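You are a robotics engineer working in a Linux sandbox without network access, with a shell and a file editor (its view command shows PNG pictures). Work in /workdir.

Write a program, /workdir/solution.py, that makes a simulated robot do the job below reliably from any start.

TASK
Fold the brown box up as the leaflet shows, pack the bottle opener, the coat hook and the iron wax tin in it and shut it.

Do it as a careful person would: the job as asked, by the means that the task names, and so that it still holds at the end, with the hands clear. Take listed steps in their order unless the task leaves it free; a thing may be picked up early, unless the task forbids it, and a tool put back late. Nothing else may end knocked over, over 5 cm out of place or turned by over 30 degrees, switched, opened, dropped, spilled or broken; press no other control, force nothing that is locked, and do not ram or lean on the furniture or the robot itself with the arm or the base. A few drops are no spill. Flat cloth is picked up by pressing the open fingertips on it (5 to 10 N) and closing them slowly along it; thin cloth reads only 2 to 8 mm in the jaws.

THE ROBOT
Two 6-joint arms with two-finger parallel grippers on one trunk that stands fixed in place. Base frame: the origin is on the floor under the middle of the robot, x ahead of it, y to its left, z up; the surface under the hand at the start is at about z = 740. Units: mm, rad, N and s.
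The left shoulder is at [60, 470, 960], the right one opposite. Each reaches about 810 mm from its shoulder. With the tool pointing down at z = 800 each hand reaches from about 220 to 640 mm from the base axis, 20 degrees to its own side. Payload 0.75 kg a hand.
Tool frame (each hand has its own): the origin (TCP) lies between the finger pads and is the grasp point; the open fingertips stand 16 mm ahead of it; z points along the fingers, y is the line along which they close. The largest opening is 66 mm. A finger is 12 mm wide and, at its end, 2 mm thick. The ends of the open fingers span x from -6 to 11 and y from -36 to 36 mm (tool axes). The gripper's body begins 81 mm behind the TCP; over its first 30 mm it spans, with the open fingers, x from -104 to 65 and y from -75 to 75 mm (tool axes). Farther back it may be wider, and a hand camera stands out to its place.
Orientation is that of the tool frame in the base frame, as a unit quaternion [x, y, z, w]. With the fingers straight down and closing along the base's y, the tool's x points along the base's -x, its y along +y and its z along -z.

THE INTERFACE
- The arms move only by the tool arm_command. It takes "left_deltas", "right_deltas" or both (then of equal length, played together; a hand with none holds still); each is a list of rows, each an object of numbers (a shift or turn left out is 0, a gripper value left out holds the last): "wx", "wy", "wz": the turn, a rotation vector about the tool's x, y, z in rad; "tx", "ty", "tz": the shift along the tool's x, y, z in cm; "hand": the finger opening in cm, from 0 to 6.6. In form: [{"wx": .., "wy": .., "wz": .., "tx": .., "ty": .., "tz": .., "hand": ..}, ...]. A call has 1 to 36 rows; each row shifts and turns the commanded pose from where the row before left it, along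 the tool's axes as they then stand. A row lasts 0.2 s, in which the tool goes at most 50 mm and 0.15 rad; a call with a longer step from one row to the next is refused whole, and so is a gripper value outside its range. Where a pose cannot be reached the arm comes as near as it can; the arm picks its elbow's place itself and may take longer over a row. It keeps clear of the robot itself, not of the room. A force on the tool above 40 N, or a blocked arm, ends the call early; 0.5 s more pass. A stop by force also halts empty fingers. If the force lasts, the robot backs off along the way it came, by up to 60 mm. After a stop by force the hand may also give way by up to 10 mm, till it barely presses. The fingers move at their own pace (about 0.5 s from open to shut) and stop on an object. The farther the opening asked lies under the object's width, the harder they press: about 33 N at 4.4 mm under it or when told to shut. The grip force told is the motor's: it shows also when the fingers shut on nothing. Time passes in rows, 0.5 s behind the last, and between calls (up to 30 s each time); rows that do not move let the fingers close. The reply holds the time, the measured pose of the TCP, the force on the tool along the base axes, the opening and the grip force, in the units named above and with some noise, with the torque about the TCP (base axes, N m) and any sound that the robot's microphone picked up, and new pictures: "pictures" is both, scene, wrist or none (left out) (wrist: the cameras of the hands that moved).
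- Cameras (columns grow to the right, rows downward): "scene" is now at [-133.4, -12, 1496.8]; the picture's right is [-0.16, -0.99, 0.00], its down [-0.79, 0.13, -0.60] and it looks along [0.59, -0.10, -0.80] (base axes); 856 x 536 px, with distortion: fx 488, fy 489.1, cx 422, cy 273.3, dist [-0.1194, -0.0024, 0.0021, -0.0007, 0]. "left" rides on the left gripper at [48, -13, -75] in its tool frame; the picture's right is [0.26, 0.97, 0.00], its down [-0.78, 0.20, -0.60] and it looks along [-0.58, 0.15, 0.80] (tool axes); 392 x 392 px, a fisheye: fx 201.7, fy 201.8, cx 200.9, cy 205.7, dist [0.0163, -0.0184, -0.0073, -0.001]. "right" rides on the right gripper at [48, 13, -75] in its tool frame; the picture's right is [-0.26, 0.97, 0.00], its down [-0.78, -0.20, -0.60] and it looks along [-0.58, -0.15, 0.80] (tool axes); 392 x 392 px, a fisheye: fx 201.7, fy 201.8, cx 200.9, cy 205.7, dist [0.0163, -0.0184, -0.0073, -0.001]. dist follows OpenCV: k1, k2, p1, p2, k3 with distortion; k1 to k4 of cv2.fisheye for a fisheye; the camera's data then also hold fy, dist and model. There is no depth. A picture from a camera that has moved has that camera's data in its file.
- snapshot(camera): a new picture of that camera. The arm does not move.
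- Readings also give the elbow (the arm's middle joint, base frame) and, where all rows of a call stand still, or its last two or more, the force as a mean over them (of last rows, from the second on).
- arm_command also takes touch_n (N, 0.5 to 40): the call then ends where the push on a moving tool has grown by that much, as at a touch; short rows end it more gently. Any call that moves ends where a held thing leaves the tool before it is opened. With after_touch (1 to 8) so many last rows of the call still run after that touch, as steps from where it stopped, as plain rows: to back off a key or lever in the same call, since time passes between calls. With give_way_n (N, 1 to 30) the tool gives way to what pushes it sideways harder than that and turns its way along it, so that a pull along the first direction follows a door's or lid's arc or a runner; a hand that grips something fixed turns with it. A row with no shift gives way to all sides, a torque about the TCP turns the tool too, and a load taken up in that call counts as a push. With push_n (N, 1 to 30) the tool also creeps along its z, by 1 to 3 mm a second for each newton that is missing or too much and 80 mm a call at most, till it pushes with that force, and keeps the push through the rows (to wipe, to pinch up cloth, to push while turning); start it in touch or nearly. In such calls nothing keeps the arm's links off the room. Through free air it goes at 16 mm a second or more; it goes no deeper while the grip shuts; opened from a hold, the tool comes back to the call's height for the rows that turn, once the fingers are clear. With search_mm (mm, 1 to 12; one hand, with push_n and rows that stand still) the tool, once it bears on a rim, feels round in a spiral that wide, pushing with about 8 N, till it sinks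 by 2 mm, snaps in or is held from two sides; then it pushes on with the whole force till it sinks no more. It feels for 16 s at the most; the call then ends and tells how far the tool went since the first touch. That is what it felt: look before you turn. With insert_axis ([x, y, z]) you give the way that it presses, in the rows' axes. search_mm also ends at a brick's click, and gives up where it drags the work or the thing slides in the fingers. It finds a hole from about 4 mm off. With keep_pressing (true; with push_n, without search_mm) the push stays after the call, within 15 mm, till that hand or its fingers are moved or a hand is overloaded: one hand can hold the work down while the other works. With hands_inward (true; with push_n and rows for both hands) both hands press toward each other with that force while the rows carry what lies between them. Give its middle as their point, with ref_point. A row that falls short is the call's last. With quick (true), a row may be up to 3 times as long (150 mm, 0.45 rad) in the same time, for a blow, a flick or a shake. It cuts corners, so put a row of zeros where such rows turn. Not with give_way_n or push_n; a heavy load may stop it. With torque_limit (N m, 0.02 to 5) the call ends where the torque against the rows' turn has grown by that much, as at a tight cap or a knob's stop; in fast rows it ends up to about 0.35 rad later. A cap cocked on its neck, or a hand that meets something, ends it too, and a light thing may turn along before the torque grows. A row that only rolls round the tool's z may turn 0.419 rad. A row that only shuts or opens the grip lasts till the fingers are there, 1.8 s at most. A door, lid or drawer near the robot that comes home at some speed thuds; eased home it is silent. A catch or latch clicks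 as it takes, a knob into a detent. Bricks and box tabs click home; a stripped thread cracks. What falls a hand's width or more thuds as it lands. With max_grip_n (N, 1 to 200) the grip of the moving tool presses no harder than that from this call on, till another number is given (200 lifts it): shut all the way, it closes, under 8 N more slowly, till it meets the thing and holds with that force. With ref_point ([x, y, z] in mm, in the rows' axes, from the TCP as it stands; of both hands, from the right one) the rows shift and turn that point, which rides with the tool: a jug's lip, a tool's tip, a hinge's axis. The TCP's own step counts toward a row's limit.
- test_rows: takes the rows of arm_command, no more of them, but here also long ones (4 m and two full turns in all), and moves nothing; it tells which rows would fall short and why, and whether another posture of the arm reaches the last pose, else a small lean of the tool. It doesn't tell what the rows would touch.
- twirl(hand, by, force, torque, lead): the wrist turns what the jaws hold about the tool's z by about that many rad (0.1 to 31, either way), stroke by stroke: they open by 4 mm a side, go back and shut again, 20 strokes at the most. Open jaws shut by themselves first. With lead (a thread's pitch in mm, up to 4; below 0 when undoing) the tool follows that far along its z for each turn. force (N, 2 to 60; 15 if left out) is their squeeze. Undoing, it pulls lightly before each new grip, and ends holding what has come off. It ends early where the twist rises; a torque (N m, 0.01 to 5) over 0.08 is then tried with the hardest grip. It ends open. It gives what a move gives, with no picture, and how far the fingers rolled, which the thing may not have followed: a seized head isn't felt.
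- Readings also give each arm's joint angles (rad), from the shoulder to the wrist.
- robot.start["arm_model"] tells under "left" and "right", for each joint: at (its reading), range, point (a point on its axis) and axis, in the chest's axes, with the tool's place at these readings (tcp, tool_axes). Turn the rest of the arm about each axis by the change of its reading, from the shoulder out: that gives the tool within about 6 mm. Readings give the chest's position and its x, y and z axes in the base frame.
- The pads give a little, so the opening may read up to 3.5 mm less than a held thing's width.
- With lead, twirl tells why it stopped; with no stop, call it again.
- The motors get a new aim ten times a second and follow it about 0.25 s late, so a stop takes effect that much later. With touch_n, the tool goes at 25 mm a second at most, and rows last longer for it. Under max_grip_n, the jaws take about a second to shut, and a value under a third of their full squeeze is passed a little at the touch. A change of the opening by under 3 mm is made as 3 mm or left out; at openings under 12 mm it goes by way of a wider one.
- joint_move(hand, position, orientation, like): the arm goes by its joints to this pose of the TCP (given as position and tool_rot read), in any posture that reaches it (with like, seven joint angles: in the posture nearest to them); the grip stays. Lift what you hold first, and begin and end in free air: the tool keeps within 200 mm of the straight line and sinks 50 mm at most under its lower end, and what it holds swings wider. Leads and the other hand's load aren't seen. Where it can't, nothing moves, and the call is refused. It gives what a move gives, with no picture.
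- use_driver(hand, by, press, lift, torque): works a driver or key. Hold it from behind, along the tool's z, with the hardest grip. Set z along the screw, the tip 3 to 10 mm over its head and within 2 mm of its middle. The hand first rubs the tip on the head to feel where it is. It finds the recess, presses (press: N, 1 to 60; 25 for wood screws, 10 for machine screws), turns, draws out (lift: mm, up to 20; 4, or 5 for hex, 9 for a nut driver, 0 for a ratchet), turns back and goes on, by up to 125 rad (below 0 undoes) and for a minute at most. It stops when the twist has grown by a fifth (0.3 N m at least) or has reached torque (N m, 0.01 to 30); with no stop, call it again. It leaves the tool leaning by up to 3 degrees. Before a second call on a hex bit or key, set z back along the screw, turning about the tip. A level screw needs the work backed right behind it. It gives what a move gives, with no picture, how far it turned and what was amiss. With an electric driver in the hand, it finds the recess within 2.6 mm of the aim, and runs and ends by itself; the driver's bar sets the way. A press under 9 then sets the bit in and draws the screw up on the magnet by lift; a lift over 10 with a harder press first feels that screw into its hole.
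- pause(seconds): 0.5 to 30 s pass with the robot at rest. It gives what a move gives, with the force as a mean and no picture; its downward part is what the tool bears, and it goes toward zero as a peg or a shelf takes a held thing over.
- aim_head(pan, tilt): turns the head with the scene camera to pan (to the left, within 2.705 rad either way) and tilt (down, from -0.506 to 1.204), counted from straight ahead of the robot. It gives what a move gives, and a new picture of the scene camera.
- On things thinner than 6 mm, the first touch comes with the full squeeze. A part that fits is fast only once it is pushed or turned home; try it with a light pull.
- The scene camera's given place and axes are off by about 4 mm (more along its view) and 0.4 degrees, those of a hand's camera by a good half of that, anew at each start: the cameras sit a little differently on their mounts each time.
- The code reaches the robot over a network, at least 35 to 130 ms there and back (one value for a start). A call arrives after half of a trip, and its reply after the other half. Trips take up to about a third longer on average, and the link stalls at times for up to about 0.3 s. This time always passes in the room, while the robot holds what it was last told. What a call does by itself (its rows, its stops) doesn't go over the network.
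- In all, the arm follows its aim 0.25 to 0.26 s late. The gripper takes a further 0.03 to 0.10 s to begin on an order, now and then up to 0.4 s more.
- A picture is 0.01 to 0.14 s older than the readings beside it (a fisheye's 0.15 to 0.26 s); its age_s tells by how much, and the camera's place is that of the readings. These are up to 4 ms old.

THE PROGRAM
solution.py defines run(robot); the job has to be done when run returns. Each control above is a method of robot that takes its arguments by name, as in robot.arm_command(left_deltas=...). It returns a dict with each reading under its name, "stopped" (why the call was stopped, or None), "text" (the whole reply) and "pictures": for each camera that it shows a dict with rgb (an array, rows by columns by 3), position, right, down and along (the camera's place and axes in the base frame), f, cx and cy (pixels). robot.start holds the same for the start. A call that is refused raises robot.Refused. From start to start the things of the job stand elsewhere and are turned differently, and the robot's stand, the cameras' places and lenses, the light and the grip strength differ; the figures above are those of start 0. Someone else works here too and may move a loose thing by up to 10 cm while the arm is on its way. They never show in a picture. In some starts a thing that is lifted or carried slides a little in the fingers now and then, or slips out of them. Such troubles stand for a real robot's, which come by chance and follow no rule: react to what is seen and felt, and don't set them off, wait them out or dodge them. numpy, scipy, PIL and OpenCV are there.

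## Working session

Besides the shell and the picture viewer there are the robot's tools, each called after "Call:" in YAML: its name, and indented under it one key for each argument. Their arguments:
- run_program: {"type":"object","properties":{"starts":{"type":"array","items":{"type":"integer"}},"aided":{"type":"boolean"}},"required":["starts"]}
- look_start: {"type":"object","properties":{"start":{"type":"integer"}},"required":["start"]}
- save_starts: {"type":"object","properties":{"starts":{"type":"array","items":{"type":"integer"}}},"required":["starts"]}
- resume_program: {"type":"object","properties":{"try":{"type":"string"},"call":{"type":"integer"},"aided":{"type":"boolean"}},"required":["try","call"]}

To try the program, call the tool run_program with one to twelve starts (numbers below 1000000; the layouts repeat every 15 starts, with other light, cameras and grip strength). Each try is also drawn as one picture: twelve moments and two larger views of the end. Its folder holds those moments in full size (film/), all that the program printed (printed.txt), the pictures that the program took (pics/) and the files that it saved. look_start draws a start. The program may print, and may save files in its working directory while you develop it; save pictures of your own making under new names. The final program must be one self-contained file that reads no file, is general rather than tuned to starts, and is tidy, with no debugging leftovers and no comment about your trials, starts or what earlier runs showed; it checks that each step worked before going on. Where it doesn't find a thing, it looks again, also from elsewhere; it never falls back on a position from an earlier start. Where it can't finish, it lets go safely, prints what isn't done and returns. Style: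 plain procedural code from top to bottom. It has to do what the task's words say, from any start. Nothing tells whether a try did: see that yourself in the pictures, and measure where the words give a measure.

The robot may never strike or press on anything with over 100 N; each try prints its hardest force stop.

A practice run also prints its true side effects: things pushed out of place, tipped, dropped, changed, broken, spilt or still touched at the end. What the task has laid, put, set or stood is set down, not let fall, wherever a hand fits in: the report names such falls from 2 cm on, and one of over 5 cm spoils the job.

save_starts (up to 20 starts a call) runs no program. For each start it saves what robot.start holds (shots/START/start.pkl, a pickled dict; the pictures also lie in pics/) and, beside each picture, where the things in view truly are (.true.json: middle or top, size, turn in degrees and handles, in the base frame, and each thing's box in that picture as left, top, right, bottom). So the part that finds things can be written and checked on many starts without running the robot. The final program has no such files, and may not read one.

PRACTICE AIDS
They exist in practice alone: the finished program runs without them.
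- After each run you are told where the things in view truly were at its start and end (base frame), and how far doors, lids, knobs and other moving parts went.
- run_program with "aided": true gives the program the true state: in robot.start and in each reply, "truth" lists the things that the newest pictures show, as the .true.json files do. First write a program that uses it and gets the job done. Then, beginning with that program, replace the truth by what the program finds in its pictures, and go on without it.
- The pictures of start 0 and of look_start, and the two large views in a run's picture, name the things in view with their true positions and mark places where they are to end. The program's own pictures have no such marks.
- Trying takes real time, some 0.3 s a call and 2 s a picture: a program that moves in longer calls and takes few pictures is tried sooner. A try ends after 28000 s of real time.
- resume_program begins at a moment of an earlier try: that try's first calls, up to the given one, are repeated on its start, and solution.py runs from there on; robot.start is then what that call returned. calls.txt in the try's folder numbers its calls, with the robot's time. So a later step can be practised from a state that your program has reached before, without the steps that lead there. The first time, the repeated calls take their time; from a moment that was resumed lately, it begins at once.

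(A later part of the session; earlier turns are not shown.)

```bash
cd /workdir && wc -l src/*.py dev/*.py && cat src/a_head.py src/b_arm.py
```

```text
   71 src/a_head.py
  213 src/b_arm.py
   78 src/c_box.py
  151 src/d_see.py
   78 src/e_prep.py
   35 src/f_fold.py
   48 dev/base.py
   37 dev/cam.py
   28 dev/e1.py
   38 dev/e2.py
   52 dev/fit0.py
   20 dev/fit1.py
   33 dev/fit2.py
   36 dev/fit3.py
    8 dev/fit4.py
   25 dev/fit5.py
   48 dev/fit6.py
   21 dev/geo.py
   21 dev/grip_view.py
   52 dev/harness.py
   35 dev/kin.py
  126 dev/lib.py
   19 dev/mont.py
   16 dev/sysid.py
   19 dev/t.py
   17 dev/tones.py
   15 dev/x.py
 1340 total
"""Fold the brown mailer box as its leaflet shows, pack the three things in it and shut it.

Lengths are in mm and angles in degrees, but joint angles in rad. The box's frame has its origin on the
table under the middle of the floor; u runs along the front wall, away from the robot, and v toward the lid.
"""
from types import SimpleNamespace

import cv2
import numpy as np
from scipy.ndimage import map_coordinates
from scipy.spatial.transform import Rotation

TABLE = 740.0
CARD = 3.0
DOWN = np.diag([-1.0, 1.0, -1.0])

job = SimpleNamespace()
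box = SimpleNamespace()
left = SimpleNamespace(name="left", side=1)
right = SimpleNamespace(name="right", side=-1)


class Trouble(Exception):
    """A step did not work."""


# ---------------------------------------------------------------- geometry

def vec(*numbers):
    return np.array(numbers, float)


def spin(axis, rad):
    c, s = np.cos(rad), np.sin(rad)
    i, j = (axis + 1) % 3, (axis + 2) % 3
    turn = np.eye(3)
    turn[i, i] = turn[j, j] = c
    turn[j, i], turn[i, j] = s, -s
    return turn


def about_x(degrees):
    return spin(0, np.radians(degrees))


def about_y(degrees):
    return spin(1, np.radians(degrees))


def about_z(degrees):
    return spin(2, np.radians(degrees))


def turned(degrees):
    """The rotation with this rotation vector."""
    return cv2.Rodrigues(np.radians(np.asarray(degrees, float)))[0]


def turn_between(axes, other):
    """The rotation vector (rad) from one orientation to another, in the first one's axes."""
    return Rotation.from_matrix(axes.T @ other).as_rotvec()


def blend(axes, other, part):
    return axes @ cv2.Rodrigues(part * turn_between(axes, other))[0]


def leaning(turn, to_x=0.0, to_y=0.0):
    """Fingers down and turned about the vertical, then the hand's top leant toward y and toward x."""
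    return about_y(to_x) @ about_x(-to_y) @ about_z(turn) @ DOWN


# ---------------------------------------------------------------- the arms

ELBOW = vec(59.55, 0, 300)
UPPER_ARM, FOREARM, WRIST = np.linalg.norm(ELBOW), 300.0, 200.0
KINK = np.arctan2(ELBOW[0], ELBOW[2])
TOOL_AXES = np.array([[0.0, 0, 1], [0, 1, 0], [-1, 0, 0]])
REACH = 597.0
STIFFNESS = vec(60, 265, 227, 15, 40, 10) * 1000     # N mm / rad
PLAY = vec(4.8, 13, 8, 3, 2.5, 5) / 1000             # how far a moving joint trails its command
SAG = vec(0, -21, -10, 0, 0, 0) / 1000
OPEN = 66.0
# An arm's errors: six joint zeros, the shoulder's place and lean, its camera's place and turn.
ERROR_SPREAD = vec(1, 0.8, 0.8, 3, 3, 3, 4, 4, 3, 0.3, 0.3, 1.5, 1.5, 1.5, 0.25, 0.25, 0.25)


def shoulder(arm):
    return vec(60, 470 * arm.side, 960)


def chain(q):
    """From the shoulder: the tool's place and axes, and a point and the axis of each joint."""
    waist = spin(2, q[0])
    upper = waist @ spin(1, q[1])
    fore = upper @ spin(1, q[2] - np.pi / 2)
    rolled = fore @ spin(0, q[3])
    hand = rolled @ spin(1, q[4]) @ spin(0, q[5])
    elbow = upper @ ELBOW
    wrist = elbow + FOREARM * fore[:, 0]
    points = np.array([np.zeros(3), np.zeros(3), elbow, wrist, wrist, wrist])
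    axes = np.array([waist[:, 2], waist[:, 1], waist[:, 1], fore[:, 0], rolled[:, 1], hand[:, 0]])
    return wrist + WRIST * hand[:, 0], hand @ TOOL_AXES, points, axes


def unchain(place, axes):
    """The joint angles for a tool's pose given from the shoulder."""
    wrist = place - WRIST * axes[:, 2]
    span = min(np.linalg.norm(wrist), UPPER_ARM + FOREARM - 0.01)
    waist = np.arctan2(wrist[1], wrist[0])
    elbow = KINK + np.arccos((span ** 2 - UPPER_ARM ** 2 - FOREARM ** 2) / (2 * UPPER_ARM * FOREARM))
    lift = (np.arctan2(np.hypot(wrist[0], wrist[1]), wrist[2]) - KINK
            - np.arccos((span ** 2 + UPPER_ARM ** 2 - FOREARM ** 2) / (2 * UPPER_ARM * span)))
    m = (spin(2, waist) @ spin(1, lift + elbow - np.pi / 2)).T @ axes @ TOOL_AXES.T
    return vec(waist, lift, elbow, np.arctan2(m[1, 0], -m[2, 0]), np.arccos(np.clip(m[0, 0], -1, 1)),
               np.arctan2(m[0, 1], m[0, 2]))


def told_pose(arm, q):
    """The tool's pose as the robot reckons it."""
    place, axes = chain(q)[:2]
    return place + shoulder(arm), axes


def true_pose(arm, q):
    place, axes = chain(q + np.radians(arm.error[:6]))[:2]
    lean = turned([*arm.error[9:11], 0])
    return shoulder(arm) + arm.error[6:9] + lean @ place, lean @ axes


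def joints_for(arm, place, axes):
    """The joint readings at which the tool truly has this pose, or None if the arm cannot take it."""
    lean = turned([*arm.error[9:11], 0])
    place, axes = lean.T @ (place - shoulder(arm) - arm.error[6:9]), lean.T @ axes
    q = unchain(place, axes) - np.radians(arm.error[:6])
    if np.linalg.norm(place - WRIST * axes[:, 2]) > REACH or abs(q[3]) > 2.2 or not 0.12 < q[4] < 2.15 or abs(q[5]) > 2.98:
        return None
    return q


def read_joints(arm):
    axes = Rotation.from_quat(job.reply[arm.name + "_tool_rot"]).as_matrix()
    return unchain(job.reply[arm.name + "_position"] - shoulder(arm), axes)


def read_gap(arm):
    return job.reply[arm.name + "_finger_gap"]


def fingertip(finger, gap):
    """In the tool's frame, the inner edge of a finger's end (finger -1 or 1) or the point between them (0)."""
    return vec(2.5, finger * gap / 2, 16)


def read_tip(arm, finger):
    place, axes = true_pose(arm, read_joints(arm))
    return place + axes @ fingertip(finger, read_gap(arm))


def tip_drop(axes):
    """How far the lowest corner of a leaning finger's end lies under its middle."""
    return 5.5 * abs(axes[2, 0]) + 2 * abs(axes[2, 1])


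def tip_height(arm, q, finger, gap):
    place, axes = true_pose(arm, q)
    return (place + axes @ fingertip(finger, gap))[2] - tip_drop(axes) - TABLE


def home(arm):
    """Take the arm to its resting pose, from which its commanded pose is known."""
    place = vec(330, 400 * arm.side, 1000)
    job.reply = job.robot.joint_move(hand=arm.name, position=place.tolist(), orientation=[0, 1, 0, 0])
    arm.command = place, DOWN
    arm.q = unchain(place - shoulder(arm), DOWN)
    arm.way, arm.sag, arm.play, arm.push = np.zeros(6), SAG.copy(), PLAY.copy(), np.zeros(3)
    arm.gap = read_gap(arm)


def rows_to(arm, q, push):
    """Rows that bring the soft joints to q while the fingertips press with the force `push`."""
    arm.way = np.clip(arm.way + (q - arm.q) / 0.002, -1, 1)
    arm.q, arm.push = q, push
    place, axes, points, joint_axes = chain(q)
    torque = np.cross(joint_axes, place + 16 * axes[:, 2] - points) @ push
    begin, end = arm.command, told_pose(arm, q + arm.sag + arm.play * arm.way + torque / STIFFNESS)
    count = 1 + int(max(np.linalg.norm(end[0] - begin[0]) / 49, np.linalg.norm(turn_between(begin[1], end[1])) / 0.147))
    rows = []
    for part in np.arange(1, count + 1) / count:
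        place, axes = begin[0] + part * (end[0] - begin[0]), blend(begin[1], end[1], part)
        step = *turn_between(arm.command[1], axes), *(arm.command[1].T @ (place - arm.command[0]) / 10)
        rows.append(dict(zip(("wx", "wy", "wz", "tx", "ty", "tz"), map(float, step))))
        arm.command = place, axes
    return rows


def send(arm, rows, **options):
    """Play the rows; False if the robot stopped them early."""
    for first in range(0, len(rows), 36):
        job.reply = job.robot.arm_command(**{arm.name + "_deltas": rows[first:first + 36]}, **options)
        if job.reply["stopped"] or "measured one" in job.reply["text"] or "out of reach" in job.reply["text"]:
            arm.q = read_joints(arm)
            arm.command, arm.push = told_pose(arm, arm.q), np.zeros(3)
            return False
    return True


def settle(arm, within=1.0, tries=3):
    """In free air: learn the joints' sag and play from what is left to go, and make up for it."""
    for attempt in range(tries + 1):
        goal, q = arm.q, read_joints(arm)
        if np.linalg.norm(true_pose(arm, q)[0] - true_pose(arm, goal)[0]) > 15:
            return
        arm.sag += 0.55 * (goal - q)
        arm.play = np.clip(arm.play + 0.25 * (goal - q) * arm.way, 0.4 * PLAY, 1.6 * PLAY)
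        if attempt == tries or np.linalg.norm(true_pose(arm, q)[0] - true_pose(arm, goal)[0]) < within:
            return
        arm.q = np.where(np.abs(goal - q) > 0.001, q, goal)
        send(arm, rows_to(arm, goal, arm.push))


def move(arm, *stops, finger=0, pace=10.0, **options):
    """Lead a fingertip in straight lines, `pace` mm to the row, through stops that give any of
    its place `at`, the tool's `axes`, the `gap` and the force `push`. False if stopped early."""
    place, axes = true_pose(arm, arm.q)
    now = dict(at=place + axes @ fingertip(finger, arm.gap), axes=axes, gap=arm.gap, push=arm.push)
    poses = []
    for stop in stops:
        goal = {**now, **stop}
        count = 1 + int(max(np.linalg.norm(goal["at"] - now["at"]) / pace, abs(goal["gap"] - now["gap"]) / max(pace, 3.01),
                            np.linalg.norm(turn_between(now["axes"], goal["axes"])) / min(0.125, 0.014 * pace)))
        for part in np.arange(1, count + 1) / count:
            at, gap, push = (now[key] + part * (goal[key] - now[key]) for key in ("at", "gap", "push"))
            axes = blend(now["axes"], goal["axes"], part)
            q = joints_for(arm, at - axes @ fingertip(finger, gap), axes)
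            if q is None:
                raise Trouble(f"the {arm.name} hand cannot reach {at.round()}")
            poses.append((q, push, gap))
        now = goal
    rows, sent_gap = [], arm.gap
    for index, (q, push, gap) in enumerate(poses):
        rows += rows_to(arm, q, push)
        if gap != sent_gap and (abs(gap - now["gap"]) >= 3 and abs(gap - sent_gap) >= 3 or gap == now["gap"]):
            rows[-1]["hand"], sent_gap = float(gap) / 10, gap
    arm.gap = now["gap"]
    return send(arm, rows, **options)


def swing(arm, at, axes, gap=None, finger=0):
    """Go through free air by the joints."""
    gap = arm.gap if gap is None else gap
    begin, end = arm.q, joints_for(arm, at - axes @ fingertip(finger, gap), axes)
    if end is None:
        raise Trouble(f"the {arm.name} hand cannot reach {at.round()}")
    poses = [chain(begin + part * (end - begin))[:2] for part in np.linspace(0, 1, 11)]
    count = 1 + int(10 * max(max(np.linalg.norm(b[0] - a[0]) / 42, np.linalg.norm(turn_between(a[1], b[1])) / 0.135)
                             for a, b in zip(poses, poses[1:])))
    rows = []
    for part in [*np.arange(1, count) / count, 1 - 0.3 / count, 1]:
        rows += rows_to(arm, begin + part * (end - begin), np.zeros(3))
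    if gap != arm.gap:
        rows[0]["hand"], arm.gap = float(gap) / 10, gap
    if not send(arm, rows):
        raise Trouble(f"the {arm.name} arm was stopped on its way")
    settle(arm, tries=0)


def least_lean(arm, poses, least=0):
    """The least lean toward the arm's own side at which it reaches all of poses(lean), each (fingertips' place, axes)."""
    for lean in range(least, 42, 2):
        if all(joints_for(arm, at - axes @ fingertip(0, 0) + vec(3, -5 * arm.side, 0), axes) is not None
               for at, axes in poses(lean * arm.side)):
            return lean * arm.side
    raise Trouble(f"the box is out of the {arm.name} hand's reach")


def rise(arm, by, **stop):
    place, axes = true_pose(arm, arm.q)
    move(arm, dict(at=place + axes @ fingertip(0, 0) - by * axes[:, 2], push=np.zeros(3), **stop), pace=30)


def park(arm):
    swing(arm, vec(330, 400 * arm.side, 984), DOWN, OPEN)
```

```bash
cd /workdir && cat src/c_box.py src/d_see.py
```

```text
# ---------------------------------------------------------------- the box

HALF_LENGTH, HALF_WIDTH, WALL = 91.5, 76.6, 49.0
EAR_CREASE, WING_CREASE = 73.3, 87.0
LID_CREASE, FLAP_CREASE, TOP_CREASE, INNER_CREASE = 125.5, 268.5, -125.6, -132.4
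SIDE_END, INNER_END, WING_END, FLAP_END = 140.0, -177.7, 126.8, 307.7


def make_panels():
    """For each panel: its parent, a point on its crease and the way across it, and its outline on the flat blank."""
    def both_halves(points):
        return points + [(-u, v) for u, v in points[::-1]]

    panels = {
        "floor": (None, None, None, both_halves([(HALF_LENGTH, -HALF_WIDTH), (HALF_LENGTH, HALF_WIDTH)])),
        "front": ("floor", (0, -HALF_WIDTH), (0, -1), both_halves([(HALF_LENGTH, TOP_CREASE), (HALF_LENGTH, -HALF_WIDTH)])),
        "top": ("front", (0, TOP_CREASE), (0, -1), both_halves([(88, INNER_CREASE), (88, TOP_CREASE)])),
        "inner": ("top", (0, INNER_CREASE), (0, -1),
                  both_halves([(31.5, INNER_END), (33, -180.5), (67, -180.5), (68.5, INNER_END), (86, INNER_END), (88, INNER_CREASE)])),
        "back": ("floor", (0, HALF_WIDTH), (0, 1), both_halves([(HALF_LENGTH, HALF_WIDTH), (HALF_LENGTH, LID_CREASE)])),
        "lid": ("back", (0, LID_CREASE), (0, 1), both_halves([(WING_CREASE, LID_CREASE), (WING_CREASE, FLAP_CREASE)])),
        "flap": ("lid", (0, FLAP_CREASE), (0, 1), both_halves([(81, FLAP_CREASE), (70, FLAP_END)])),
    }
    for name, s in (("near", -1), ("far", 1)):
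        side = [(HALF_LENGTH, -EAR_CREASE), (SIDE_END, -EAR_CREASE), (SIDE_END, EAR_CREASE), (HALF_LENGTH, EAR_CREASE)]
        ear = [(94.7, EAR_CREASE), (137.8, EAR_CREASE), (137.8, 110.5), (127.3, 130.3), (94.7, 130.3)]
        wing = [(WING_CREASE, 130), (105, 141.7), (118, 158.5), (WING_END, 177), (WING_END, 246.7), (WING_CREASE, 260)]
        panels[name] = "floor", (s * HALF_LENGTH, 0), (s, 0), [(s * u, v) for u, v in side]
        panels[name + " wing"] = "lid", (s * WING_CREASE, 0), (s, 0), [(s * u, v) for u, v in wing]
        for end, t in (("front", -1), ("back", 1)):
            panels[f"{name} {end} ear"] = name, (0, t * EAR_CREASE), (0, t), [(s * u, t * v) for u, v in ear]
    return panels


def make_rims():
    """Points along the panels' outlines: the panel's number, the point, the way along, and whether it is a corner."""
    rows = []
    for number, (*_, outline) in enumerate(PANELS.values()):
        corners = np.array(outline, float)
        for a, b in zip(corners, np.roll(corners, -1, 0)):
            length = np.linalg.norm(b - a)
            for s in [0, *np.linspace(3, length - 3, max(0, int(length / 4) - 1))]:
                rows.append((number, *(a + (b - a) * s / length), *((b - a) / length), s == 0))
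    rows = np.array(rows)
    return rows[:, 0].astype(int), rows[:, 1:3], rows[:, 3:5], rows[:, 5] > 0


PANELS = make_panels()
NUMBER = {name: number for number, name in enumerate(PANELS)}
RIM_PANEL, RIM_POINT, RIM_WAY, RIM_CORNER = make_rims()


def panel_frames(folds):
    """Axes and origins that take the flat blank's points to where its panels stand."""
    axes, origins = [about_z(box.pose[2])], [vec(box.pose[0], box.pose[1], TABLE)]
    for (parent, crease, across, _), fold in zip(list(PANELS.values())[1:], folds[1:]):
        pivot, turn = vec(*crease, CARD / 2), turned(fold * vec(across[1], -across[0], 0))
        origins.append(origins[NUMBER[parent]] + axes[NUMBER[parent]] @ (pivot - turn @ pivot))
        axes.append(axes[NUMBER[parent]] @ turn)
    return np.array(axes), np.array(origins)


def rim_points():
    """The outlines' points on the card's outer and inner face, and their ways, in the base frame."""
    axes, origins = panel_frames(box.folds)
    axes = axes[RIM_PANEL]
    outer = origins[RIM_PANEL] + np.einsum("nij,nj->ni", axes[:, :, :2], RIM_POINT)
    return np.stack([outer, outer + CARD * axes[:, :, 2]]), np.einsum("nij,nj->ni", axes[:, :, :2], RIM_WAY)


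def on_box(u, v, z):
    return vec(box.pose[0], box.pose[1], TABLE) + about_z(box.pose[2]) @ vec(u, v, z)


def box_axes(turn, to_u=0.0, to_v=0.0):
    return about_z(box.pose[2]) @ leaning(turn, to_u, to_v)


# ---------------------------------------------------------------- seeing

SCENE_SPREAD = vec(5, 5, 8, 0.5, 0.5, 0.5)


def make_view(picture, arm=None):
    """A picture with its camera, and maps of where it shows card and where the blue table."""
    smooth = cv2.GaussianBlur(picture["rgb"].astype(np.float32), (0, 0), 0.6)
    tone = (smooth[..., 0] - smooth[..., 2]) / (smooth[..., 0] + smooth[..., 2] + 20)
    bright = smooth.mean(2)
    return SimpleNamespace(
        arm=arm, q=read_joints(arm) if arm else None, rgb=smooth, tone=tone, bright=bright, card=(tone > 0.06) & (bright > 50),
        table=tone < -0.06 + 0.085 * np.clip((bright - 70) / 70, 0, 1),
        place=np.array(picture["position"], float), axes=np.array([picture[k] for k in ("right", "down", "along")], float).T,
        focal=vec(picture["f"], picture["fy"]), middle=vec(picture["cx"], picture["cy"]), lens=picture["dist"])


def look(*arms):
    """Views from the head and from these hands, once they are at rest."""
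    job.reply = job.robot.pause(seconds=0.5)
    return [make_view(job.robot.snapshot(camera=name)["pictures"][name], arm)
            for name, arm in [("scene", None)] + [(arm.name, arm) for arm in arms]]


def camera(view):
    """Where the view's camera truly was."""
    place, axes, error = view.place, view.axes, job.scene_error
    if view.arm:
        (told_place, told_axes), (tool_place, tool_axes) = told_pose(view.arm, view.q), true_pose(view.arm, view.q)
        turn = tool_axes @ told_axes.T
        place, axes, error = tool_place + turn @ (place - told_place), turn @ axes, view.arm.error[11:]
    return place + axes @ error[:3], axes @ turned(error[3:])


def project(view, points):
    place, axes = camera(view)
    local, k = (points - place) @ axes, view.lens
    if view.arm:
        radius = np.linalg.norm(local[..., :2], axis=-1, keepdims=True) + 1e-9
        angle = np.minimum(np.arctan2(radius, local[..., 2:]), 1.3)
        flat = local[..., :2] / radius * angle * np.polyval([k[3], k[2], k[1], k[0], 1], angle ** 2)
    else:
        x, y = local[..., 0] / local[..., 2], local[..., 1] / local[..., 2]
        r2 = np.minimum(x * x + y * y, 2.0)
        gain = np.polyval([k[4], k[1], k[0], 1], r2)
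        flat = np.stack([x * gain + 2 * k[2] * x * y + k[3] * (r2 + 2 * x * x),
                         y * gain + 2 * k[3] * x * y + k[2] * (r2 + 2 * y * y)], -1)
    return flat * view.focal + view.middle


def sample(image, pixels, order=0):
    return map_coordinates(image.astype(np.float32, copy=False), [pixels[..., 1], pixels[..., 0]], order=order)


def silhouette(view, pixels):
    """The part of the picture that the box should cover, from its outlines' pixels."""
    mask = np.zeros(view.tone.shape, np.uint8)
    for number in range(len(PANELS)):
        outer, inner = np.round(16 * pixels[:, RIM_PANEL == number]).astype(np.int32)
        for face in (outer, inner, (outer + inner) // 2):
            cv2.fillPoly(mask, [face.copy()], 1, shift=4)
    return mask


def match_rims(view, reach):
    """Where the box's silhouette meets the table, within `reach` pixels of where it should:
    the outline's points (face and number), the pixels found and the ways out of the box."""
    points, ways = rim_points()
    pixels = project(view, points)
    along = project(view, points[0] + ways) - pixels[0]
    out = along[:, ::-1] * vec(1, -1) / (np.linalg.norm(along, axis=1, keepdims=True) + 1e-9)
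    mask, middle = silhouette(view, pixels), pixels.mean(0)
    clear = 2.5 + np.abs(((pixels[1] - middle) * out).sum(1, keepdims=True))
    ahead, behind = sample(mask, middle + clear * out), sample(mask, middle - clear * out)
    number = np.nonzero((ahead != behind) & ~RIM_CORNER & (np.linalg.norm(along, axis=1) > 0.15))[0]
    out = (out * (behind - ahead)[:, None])[number]
    face = (((pixels[1] - pixels[0])[number] * out).sum(1) > 0).astype(int)
    steps = np.arange(-reach - 3, reach + 3.1, 0.5)
    line = pixels[face, number][:, None] + steps[:, None] * out[:, None]
    tone = sample(view.tone, line, 1)
    fall, steps = tone[:, 4:-6] - tone[:, 6:-4], steps[5:-5]
    edge = (tone[:, :-10] > 0.05) & (tone[:, :-10] - tone[:, 10:] > 0.09) & (sample(view.table, line[:, 10:]) > 0)
    best = np.argmax(edge * fall * (1 - 0.5 * np.abs(steps) / (reach + 1)), 1)
    rows = np.nonzero((best > 0) & (best < len(steps) - 1))[0]
    before, peak, after = (fall[rows, best[rows] + k] for k in (-1, 0, 1))
    shift = steps[best[rows]] + 0.5 * np.clip(0.5 * (before - after) / np.minimum(before - 2 * peak + after, -1e-6), -1, 1)
    return (face[rows], number[rows]), pixels[face, number][rows] + shift[:, None] * out[rows], out[rows]


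def fit(views, unknowns, reaches, touches=()):
    """Adjust the unknowns, each (array, index, spread), till the box's silhouette fits the views and the
    touches, each (arm, joints, finger, gap), lie on the card. Gives the number of outline points that fit."""
    spread = vec(*(unknown[2] for unknown in unknowns))
    change = np.zeros(len(unknowns))

    def misses():
        points = rim_points()[0]
        return np.concatenate([[tip_height(*touch) - CARD for touch in touches]] +
                              [((project(view, points[which]) - found) * out).sum(1)
                               for view, (which, found, out) in zip(views, matches)])

    for reach in reaches:
        matches = [match_rims(view, reach) for view in views]
        miss, slopes = misses(), []
        for array, index, _ in unknowns:
            array[index] += 0.01
            slopes.append((misses() - miss) / 0.01)
            array[index] -= 0.01
        slopes, step, scale = np.array(slopes), np.zeros(len(unknowns)), 0.2 + 0.15 * reach
        for _ in range(4):
            weight = 1 / (scale ** 2 + (miss + step @ slopes) ** 2) / 6
            weight[:len(touches)] = 8
            weighted = slopes * weight
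            step = -np.linalg.solve(weighted @ slopes.T + np.diag(spread ** -2), weighted @ miss + change / spread ** 2)
        change += step
        for (array, index, _), by in zip(unknowns, step):
            array[index] += by
    return int((np.abs(misses()) < 0.8).sum())


def unknown(array, spreads):
    return [(array, index, spread) for index, spread in enumerate(spreads)]


def from_above(view, image, step, height=TABLE):
    """The picture laid on a level plane, with rows along x and columns along y, and each cell's place."""
    x, y = np.meshgrid(np.arange(60, 820, step), np.arange(-560, 700, step), indexing="ij")
    places = np.stack([x, y, np.full(x.shape, height)], -1)
    return sample(image, project(view, places), 1), places


def find_blank(view):
    """Lay the flat blank's shape on the scene picture, and give the share of it that shows card."""
    step, size = 4.0, 81
    likeness, places = from_above(view, view.card.astype(np.float32) - view.table, step, TABLE + CARD)
    likeness = cv2.copyMakeBorder(likeness, size, size, size, size, cv2.BORDER_CONSTANT)
    best = -np.inf
    for turn in range(-90, 91, 3):
        shape = np.zeros((2 * size + 1, 2 * size + 1), np.uint8)
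        for *_, outline in PANELS.values():
            corners = np.array(outline) @ about_z(turn)[:2, :2].T / step + size
            cv2.fillPoly(shape, [np.round(corners[:, ::-1]).astype(np.int32, order="C")], 1)
        margin = cv2.dilate(shape, np.ones((9, 9), np.uint8)) - shape
        score = cv2.matchTemplate(likeness, shape.astype(np.float32) - margin, cv2.TM_CCORR) / (shape.sum() + margin.sum())
        cell = np.unravel_index(score.argmax(), score.shape)
        if score[cell] > best:
            best, box.pose = score[cell], vec(*places[cell][:2], turn)
    fit([view], unknown(box.pose, (10, 10, 5)), (8, 5, 4))
    return best
```

```bash
cd /workdir && cat src/e_prep.py src/f_fold.py dev/harness.py dev/x.py dev/mk.sh
```

```text
# ---------------------------------------------------------------- getting ready

# Poses over the blank for the left hand (mirrored for the right): x, y, height, turn, lean toward x and y.
SURVEY = [(340, 160, 120, 80, 0, 8), (400, 110, 100, 20, -18, 20), (330, 40, 80, -40, 15, 10), (400, 200, 90, -90, 12, -10),
          (390, 60, 120, -140, -15, 26), (350, 130, 70, -190, 0, 0), (420, 150, 60, -100, -25, 6)]


def press(newtons):
    return vec(0, 0, -newtons)


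def touch_card(arm, at, axes, finger):
    """Feel for the card with one fingertip."""
    swing(arm, at + vec(0, 0, 40), axes, OPEN, finger)
    move(arm, dict(at=at + vec(0, 0, 12)), finger=finger)
    settle(arm)
    for height in range(8, -14, -2):
        move(arm, dict(at=at + vec(0, 0, height)), finger=finger, pace=1.5)
        if read_tip(arm, finger)[2] - at[2] - height > 3:
            touch = arm, read_joints(arm), finger, read_gap(arm)
            rise(arm, 50)
            return touch
    raise Trouble(f"the {arm.name} hand does not feel the blank")


def survey(arm):
    """Learn where the hand truly is, from its camera's views of the flat blank and a touch."""
    views = look()
    for x, y, height, turn, to_x, to_y in SURVEY:
        at = vec(x, y if arm is left else 90 - 0.7 * y, TABLE + height)
        pose = lambda lean: [(at, leaning(turn * arm.side, to_x, lean))]
        swing(arm, *pose(least_lean(arm, pose, to_y))[0], OPEN)
        job.reply = job.robot.pause(seconds=0.5)
        views.append(make_view(job.robot.snapshot(camera=arm.name)["pictures"][arm.name], arm))
    rise(arm, 40)
    unknowns = unknown(arm.error, ERROR_SPREAD)
    if arm is left:
        unknowns += unknown(box.pose, (10, 10, 3)) + unknown(job.scene_error, SCENE_SPREAD)
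    before = [array[index] for array, index, _ in unknowns]
    fit(views, unknowns, (30, 30, 22, 15, 10, 6, 4, 3, 2))
    at = on_box(-50, 50 * arm.side, CARD)
    pose = lambda lean: [(at, box_axes(-90 * arm.side, 8, lean))]
    touch = touch_card(arm, *pose(least_lean(arm, pose))[0], arm.side)
    dev("touch", tip_height(*touch), arm.error, box.pose)
    count = fit(views, unknowns, (4, 3, 2, 2), [touch])
    dev("touch", tip_height(*touch), arm.error, box.pose, count)
    keep("survey_" + arm.name, (views, touch))
    park(arm)


def relocate(*arms, folds=(), reaches=(14, 9, 6, 4, 3, 2)):
    """Measure anew where the box stands and how far the named creases are folded."""
    views = look(*arms)
    count = fit(views, unknown(box.pose, (10, 10, 5)) + [(box.folds, NUMBER[name], 8) for name in folds], reaches)
    dev("seen", count, box.pose, {name: round(box.folds[NUMBER[name]], 1) for name in folds})
    keep("seen", (views, box.pose, box.folds))
    return views


def slide_box(arm, goals, u=0.0, v=0.0):
    """Press both fingertips on the floor and slide the box through these poses."""
    poses = [box.pose.copy(), *goals]

    def stops(lean):
        return [(vec(x, y, TABLE) + about_z(turn) @ vec(u, v, CARD), about_z(turn) @ leaning(-90 * arm.side, 0, lean)) for x, y, turn in poses]

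    way = stops(least_lean(arm, stops))
    up = vec(0, 0, tip_drop(way[0][1]))
    swing(arm, way[0][0] + vec(0, 0, 80), way[0][1], OPEN)
    move(arm, dict(at=way[0][0] + vec(0, 0, 12)), pace=20)
    settle(arm, 2)
    move(arm, dict(at=way[0][0] + up), dict(push=press(8)), pace=4)
    move(arm, *(dict(at=at + up, axes=axes) for at, axes in way[1:]), pace=6)
    move(arm, dict(push=press(0)))
    rise(arm, 80)
    box.pose = goals[-1].copy()


# ---------------------------------------------------------------- folding

def squeeze(arm, gap, force):
    """Close or open the fingers with the hand at rest."""
    send(arm, [dict(hand=gap / 10), {}], max_grip_n=force)


def fold_side(name, s):
    arm, inner, v = left, -s, 20.0
    at = on_box(s * (HALF_LENGTH - 10), v, CARD)

    def rolled(roll, lean):
        return box_axes(-90, -s * roll, lean)

    lean = least_lean(arm, lambda lean: [(at + rolled(roll, lean) @ vec(0, s * 33, 0), rolled(roll, lean)) for roll in (-3, 45)])
    at[2] += 5.5 * np.sin(np.radians(abs(lean)))
    swing(arm, at + vec(0, 0, 80), rolled(-2.5, lean), OPEN, inner)
    move(arm, dict(at=at + vec(0, 0, 8)), finger=inner, pace=20)
    settle(arm)
    move(arm, dict(at=at), dict(push=press(12)), finger=inner, pace=3)
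    for stroke, last in enumerate((44, 24, 24)):
        for roll in [-2.5, *np.linspace(0, last, 5)[1:], last, last, last, last]:
            move(arm, dict(at=at, axes=rolled(roll, lean)), finger=inner, pace=5)
            squeeze(arm, max(read_gap(arm) - 12, 0), 10)
            arm.gap = read_gap(arm)
            if arm.gap < 8 or (roll == last and job.reply["left_gripper_force"] > 6):
                break
        move(arm, dict(gap=arm.gap + 8), dict(gap=OPEN if arm.gap > 8 else 30), finger=inner, pace=5)
        if arm.gap < OPEN:
            break
    move(arm, dict(axes=rolled(0, lean), gap=40), dict(push=press(0)), finger=inner, pace=5)
    rise(arm, 80)
    box.folds[NUMBER[name]] = 88


# ---------------------------------------------------------------- DEV
import pickle, copy, traceback
np.set_printoptions(precision=1, suppress=True, linewidth=220)
SHORT = {'left side': 'near', 'right side': 'far', 'left front ear': 'nfe', 'left back ear': 'nbe', 'right front ear': 'ffe', 'right back ear': 'fbe',
         'front wall': 'front', 'wall top': 'top', 'inner wall': 'inner', 'back wall': 'back', 'lid': 'lid', 'left lid wing': 'nw', 'right lid wing': 'fw', 'lid flap': 'flap'}
class Proxy:
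    def __init__(s, robot, n): s.r = robot; s.n = n; s.start = robot.start; s.Refused = robot.Refused; s.truth = {}; s.shown = {}; s.loud = True
    def __getattr__(s, name):
        def call(**kw):
            r = getattr(s.r, name)(**kw); s.n += 1
            T = r.get('truth', []); T = T['things'] if isinstance(T, dict) else T
            for t in T: s.truth[t['name']] = t
            if name == 'arm_command' and 'truth' in r or name == 'arm_command' and DEV.always:
                arm = left if 'left_deltas' in kw else right; old = job.reply; job.reply = r
                a, b = true_pose(arm, arm.q), true_pose(arm, read_joints(arm)); job.reply = old
                tip = lambda P: P[0] + P[1] @ fingertip(0, 0)
                B = about_z(box.pose[2]).T if hasattr(box, 'pose') else np.eye(3); o = on_box(0, 0, 0) if hasattr(box, 'pose') else 0
                extra = [l for l in r['text'].split('\n') if not l.startswith(('left_', 'right_', 'time', 'chest', 'head', 'left joints', 'right joints', 'stops so far'))]
                f = lambda x: ' '.join('%.0f' % y for y in x); g = lambda x: ' '.join('%.1f' % y for y in x)
                print(f"  {s.n} {arm.name[0]} [{f(B @ (tip(a) - o))}] e[{g(B @ (tip(b) - tip(a)))}] F[{f(r[arm.name + '_contact_force'])}] g{r[arm.name + '_finger_gap']:.1f}/{r[arm.name + '_gripper_force']:.0f}", s.changes(), *extra)
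            return r
        return call
    def changes(s, every=False):
        out = []
        for n, t in sorted(s.truth.items()):
            if n == 'brown box': k, v, x = 'box', np.array([*t['centre'], t['yaw'], t['tilt']]), f"{t['centre'][0]:.0f},{t['centre'][1]:.0f},{t['centre'][2] - 741:.0f}/{t['yaw']:.0f}/{t['tilt']}"
            elif n[10:] in SHORT: k, v, x = SHORT[n[10:]], np.array([t['now']]), '%.1f' % t['now']
            else: continue
            if np.abs(v - s.shown.get(k, 0)).max() > 0.7 or every and np.abs(v).max() > 0.7: out.append(f'{k}={x}'); s.shown[k] = v
        return ' '.join(out)
DEV = SimpleNamespace(always=True, kept=[])
def dev(*a): print(f'#{job.robot.n}', *a, '|', job.robot.changes(True))
def keep(name, data):
    def slim(x):
        if isinstance(x, SimpleNamespace) and hasattr(x, 'tone'):
            return SimpleNamespace(**{k: (v.astype(np.uint8) if k == 'rgb' else v.name if k == 'arm' and v else v) for k, v in vars(x).items() if k not in ('tone', 'bright', 'card', 'table')})
        if isinstance(x, (list, tuple)): return [slim(y) for y in x]
        return x
    pickle.dump(dict(data=slim(data), left=left.error, right=right.error, scene=job.scene_error, truth=job.robot.truth), open(f'{job.robot.n:04d}_{name}.pkl', 'wb'))
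def mark(name):
    pickle.dump((job.robot.n, vars(left), vars(right), vars(box), {k: v for k, v in vars(job).items() if k not in ('robot',)}, job.robot.truth), open(f'mark_{name}.pkl', 'wb'))
    print(f'MARK {name} call={job.robot.n}', job.robot.changes(True))
def resume(robot, path):
    n, l, r, b, j, t = pickle.load(open(path, 'rb'))
    vars(left).update(l); vars(right).update(r); vars(box).update(b); vars(job).update(j); job.robot = Proxy(robot, n); job.robot.truth = t
def begin(robot):
    job.robot, job.reply, job.scene_error, box.folds = Proxy(robot, 0), robot.start, np.zeros(6), np.zeros(len(PANELS))
    for arm in (left, right):
        arm.error = np.zeros(len(ERROR_SPREAD))
def snap(*names):
    for n in names: job.robot.snapshot(camera=n)
def run(robot):
    begin(robot)
    home(left); home(right)
    job.reply = job.robot.aim_head(pan=0.05, tilt=0.98)
    dev('blank', find_blank(look()[0]), box.pose)
    survey(left); relocate(); survey(right); relocate()
    mark('surveyed')
    x, y, t = box.pose
    slide_box(left, [vec(x - 5, y + 30, t), vec(380, 110, 0)])
    park(left); relocate()
    mark('placed')
    fold_side('far', 1); relocate(left, folds=['far'])
    mark('far')
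    fold_side('near', -1); relocate(left, folds=['far', 'near'])
    mark('near')
cd /workdir && cat src/[a-y]_*.py dev/harness.py ${1:-dev/x.py} > solution.py && python3 -m py_compile solution.py
```

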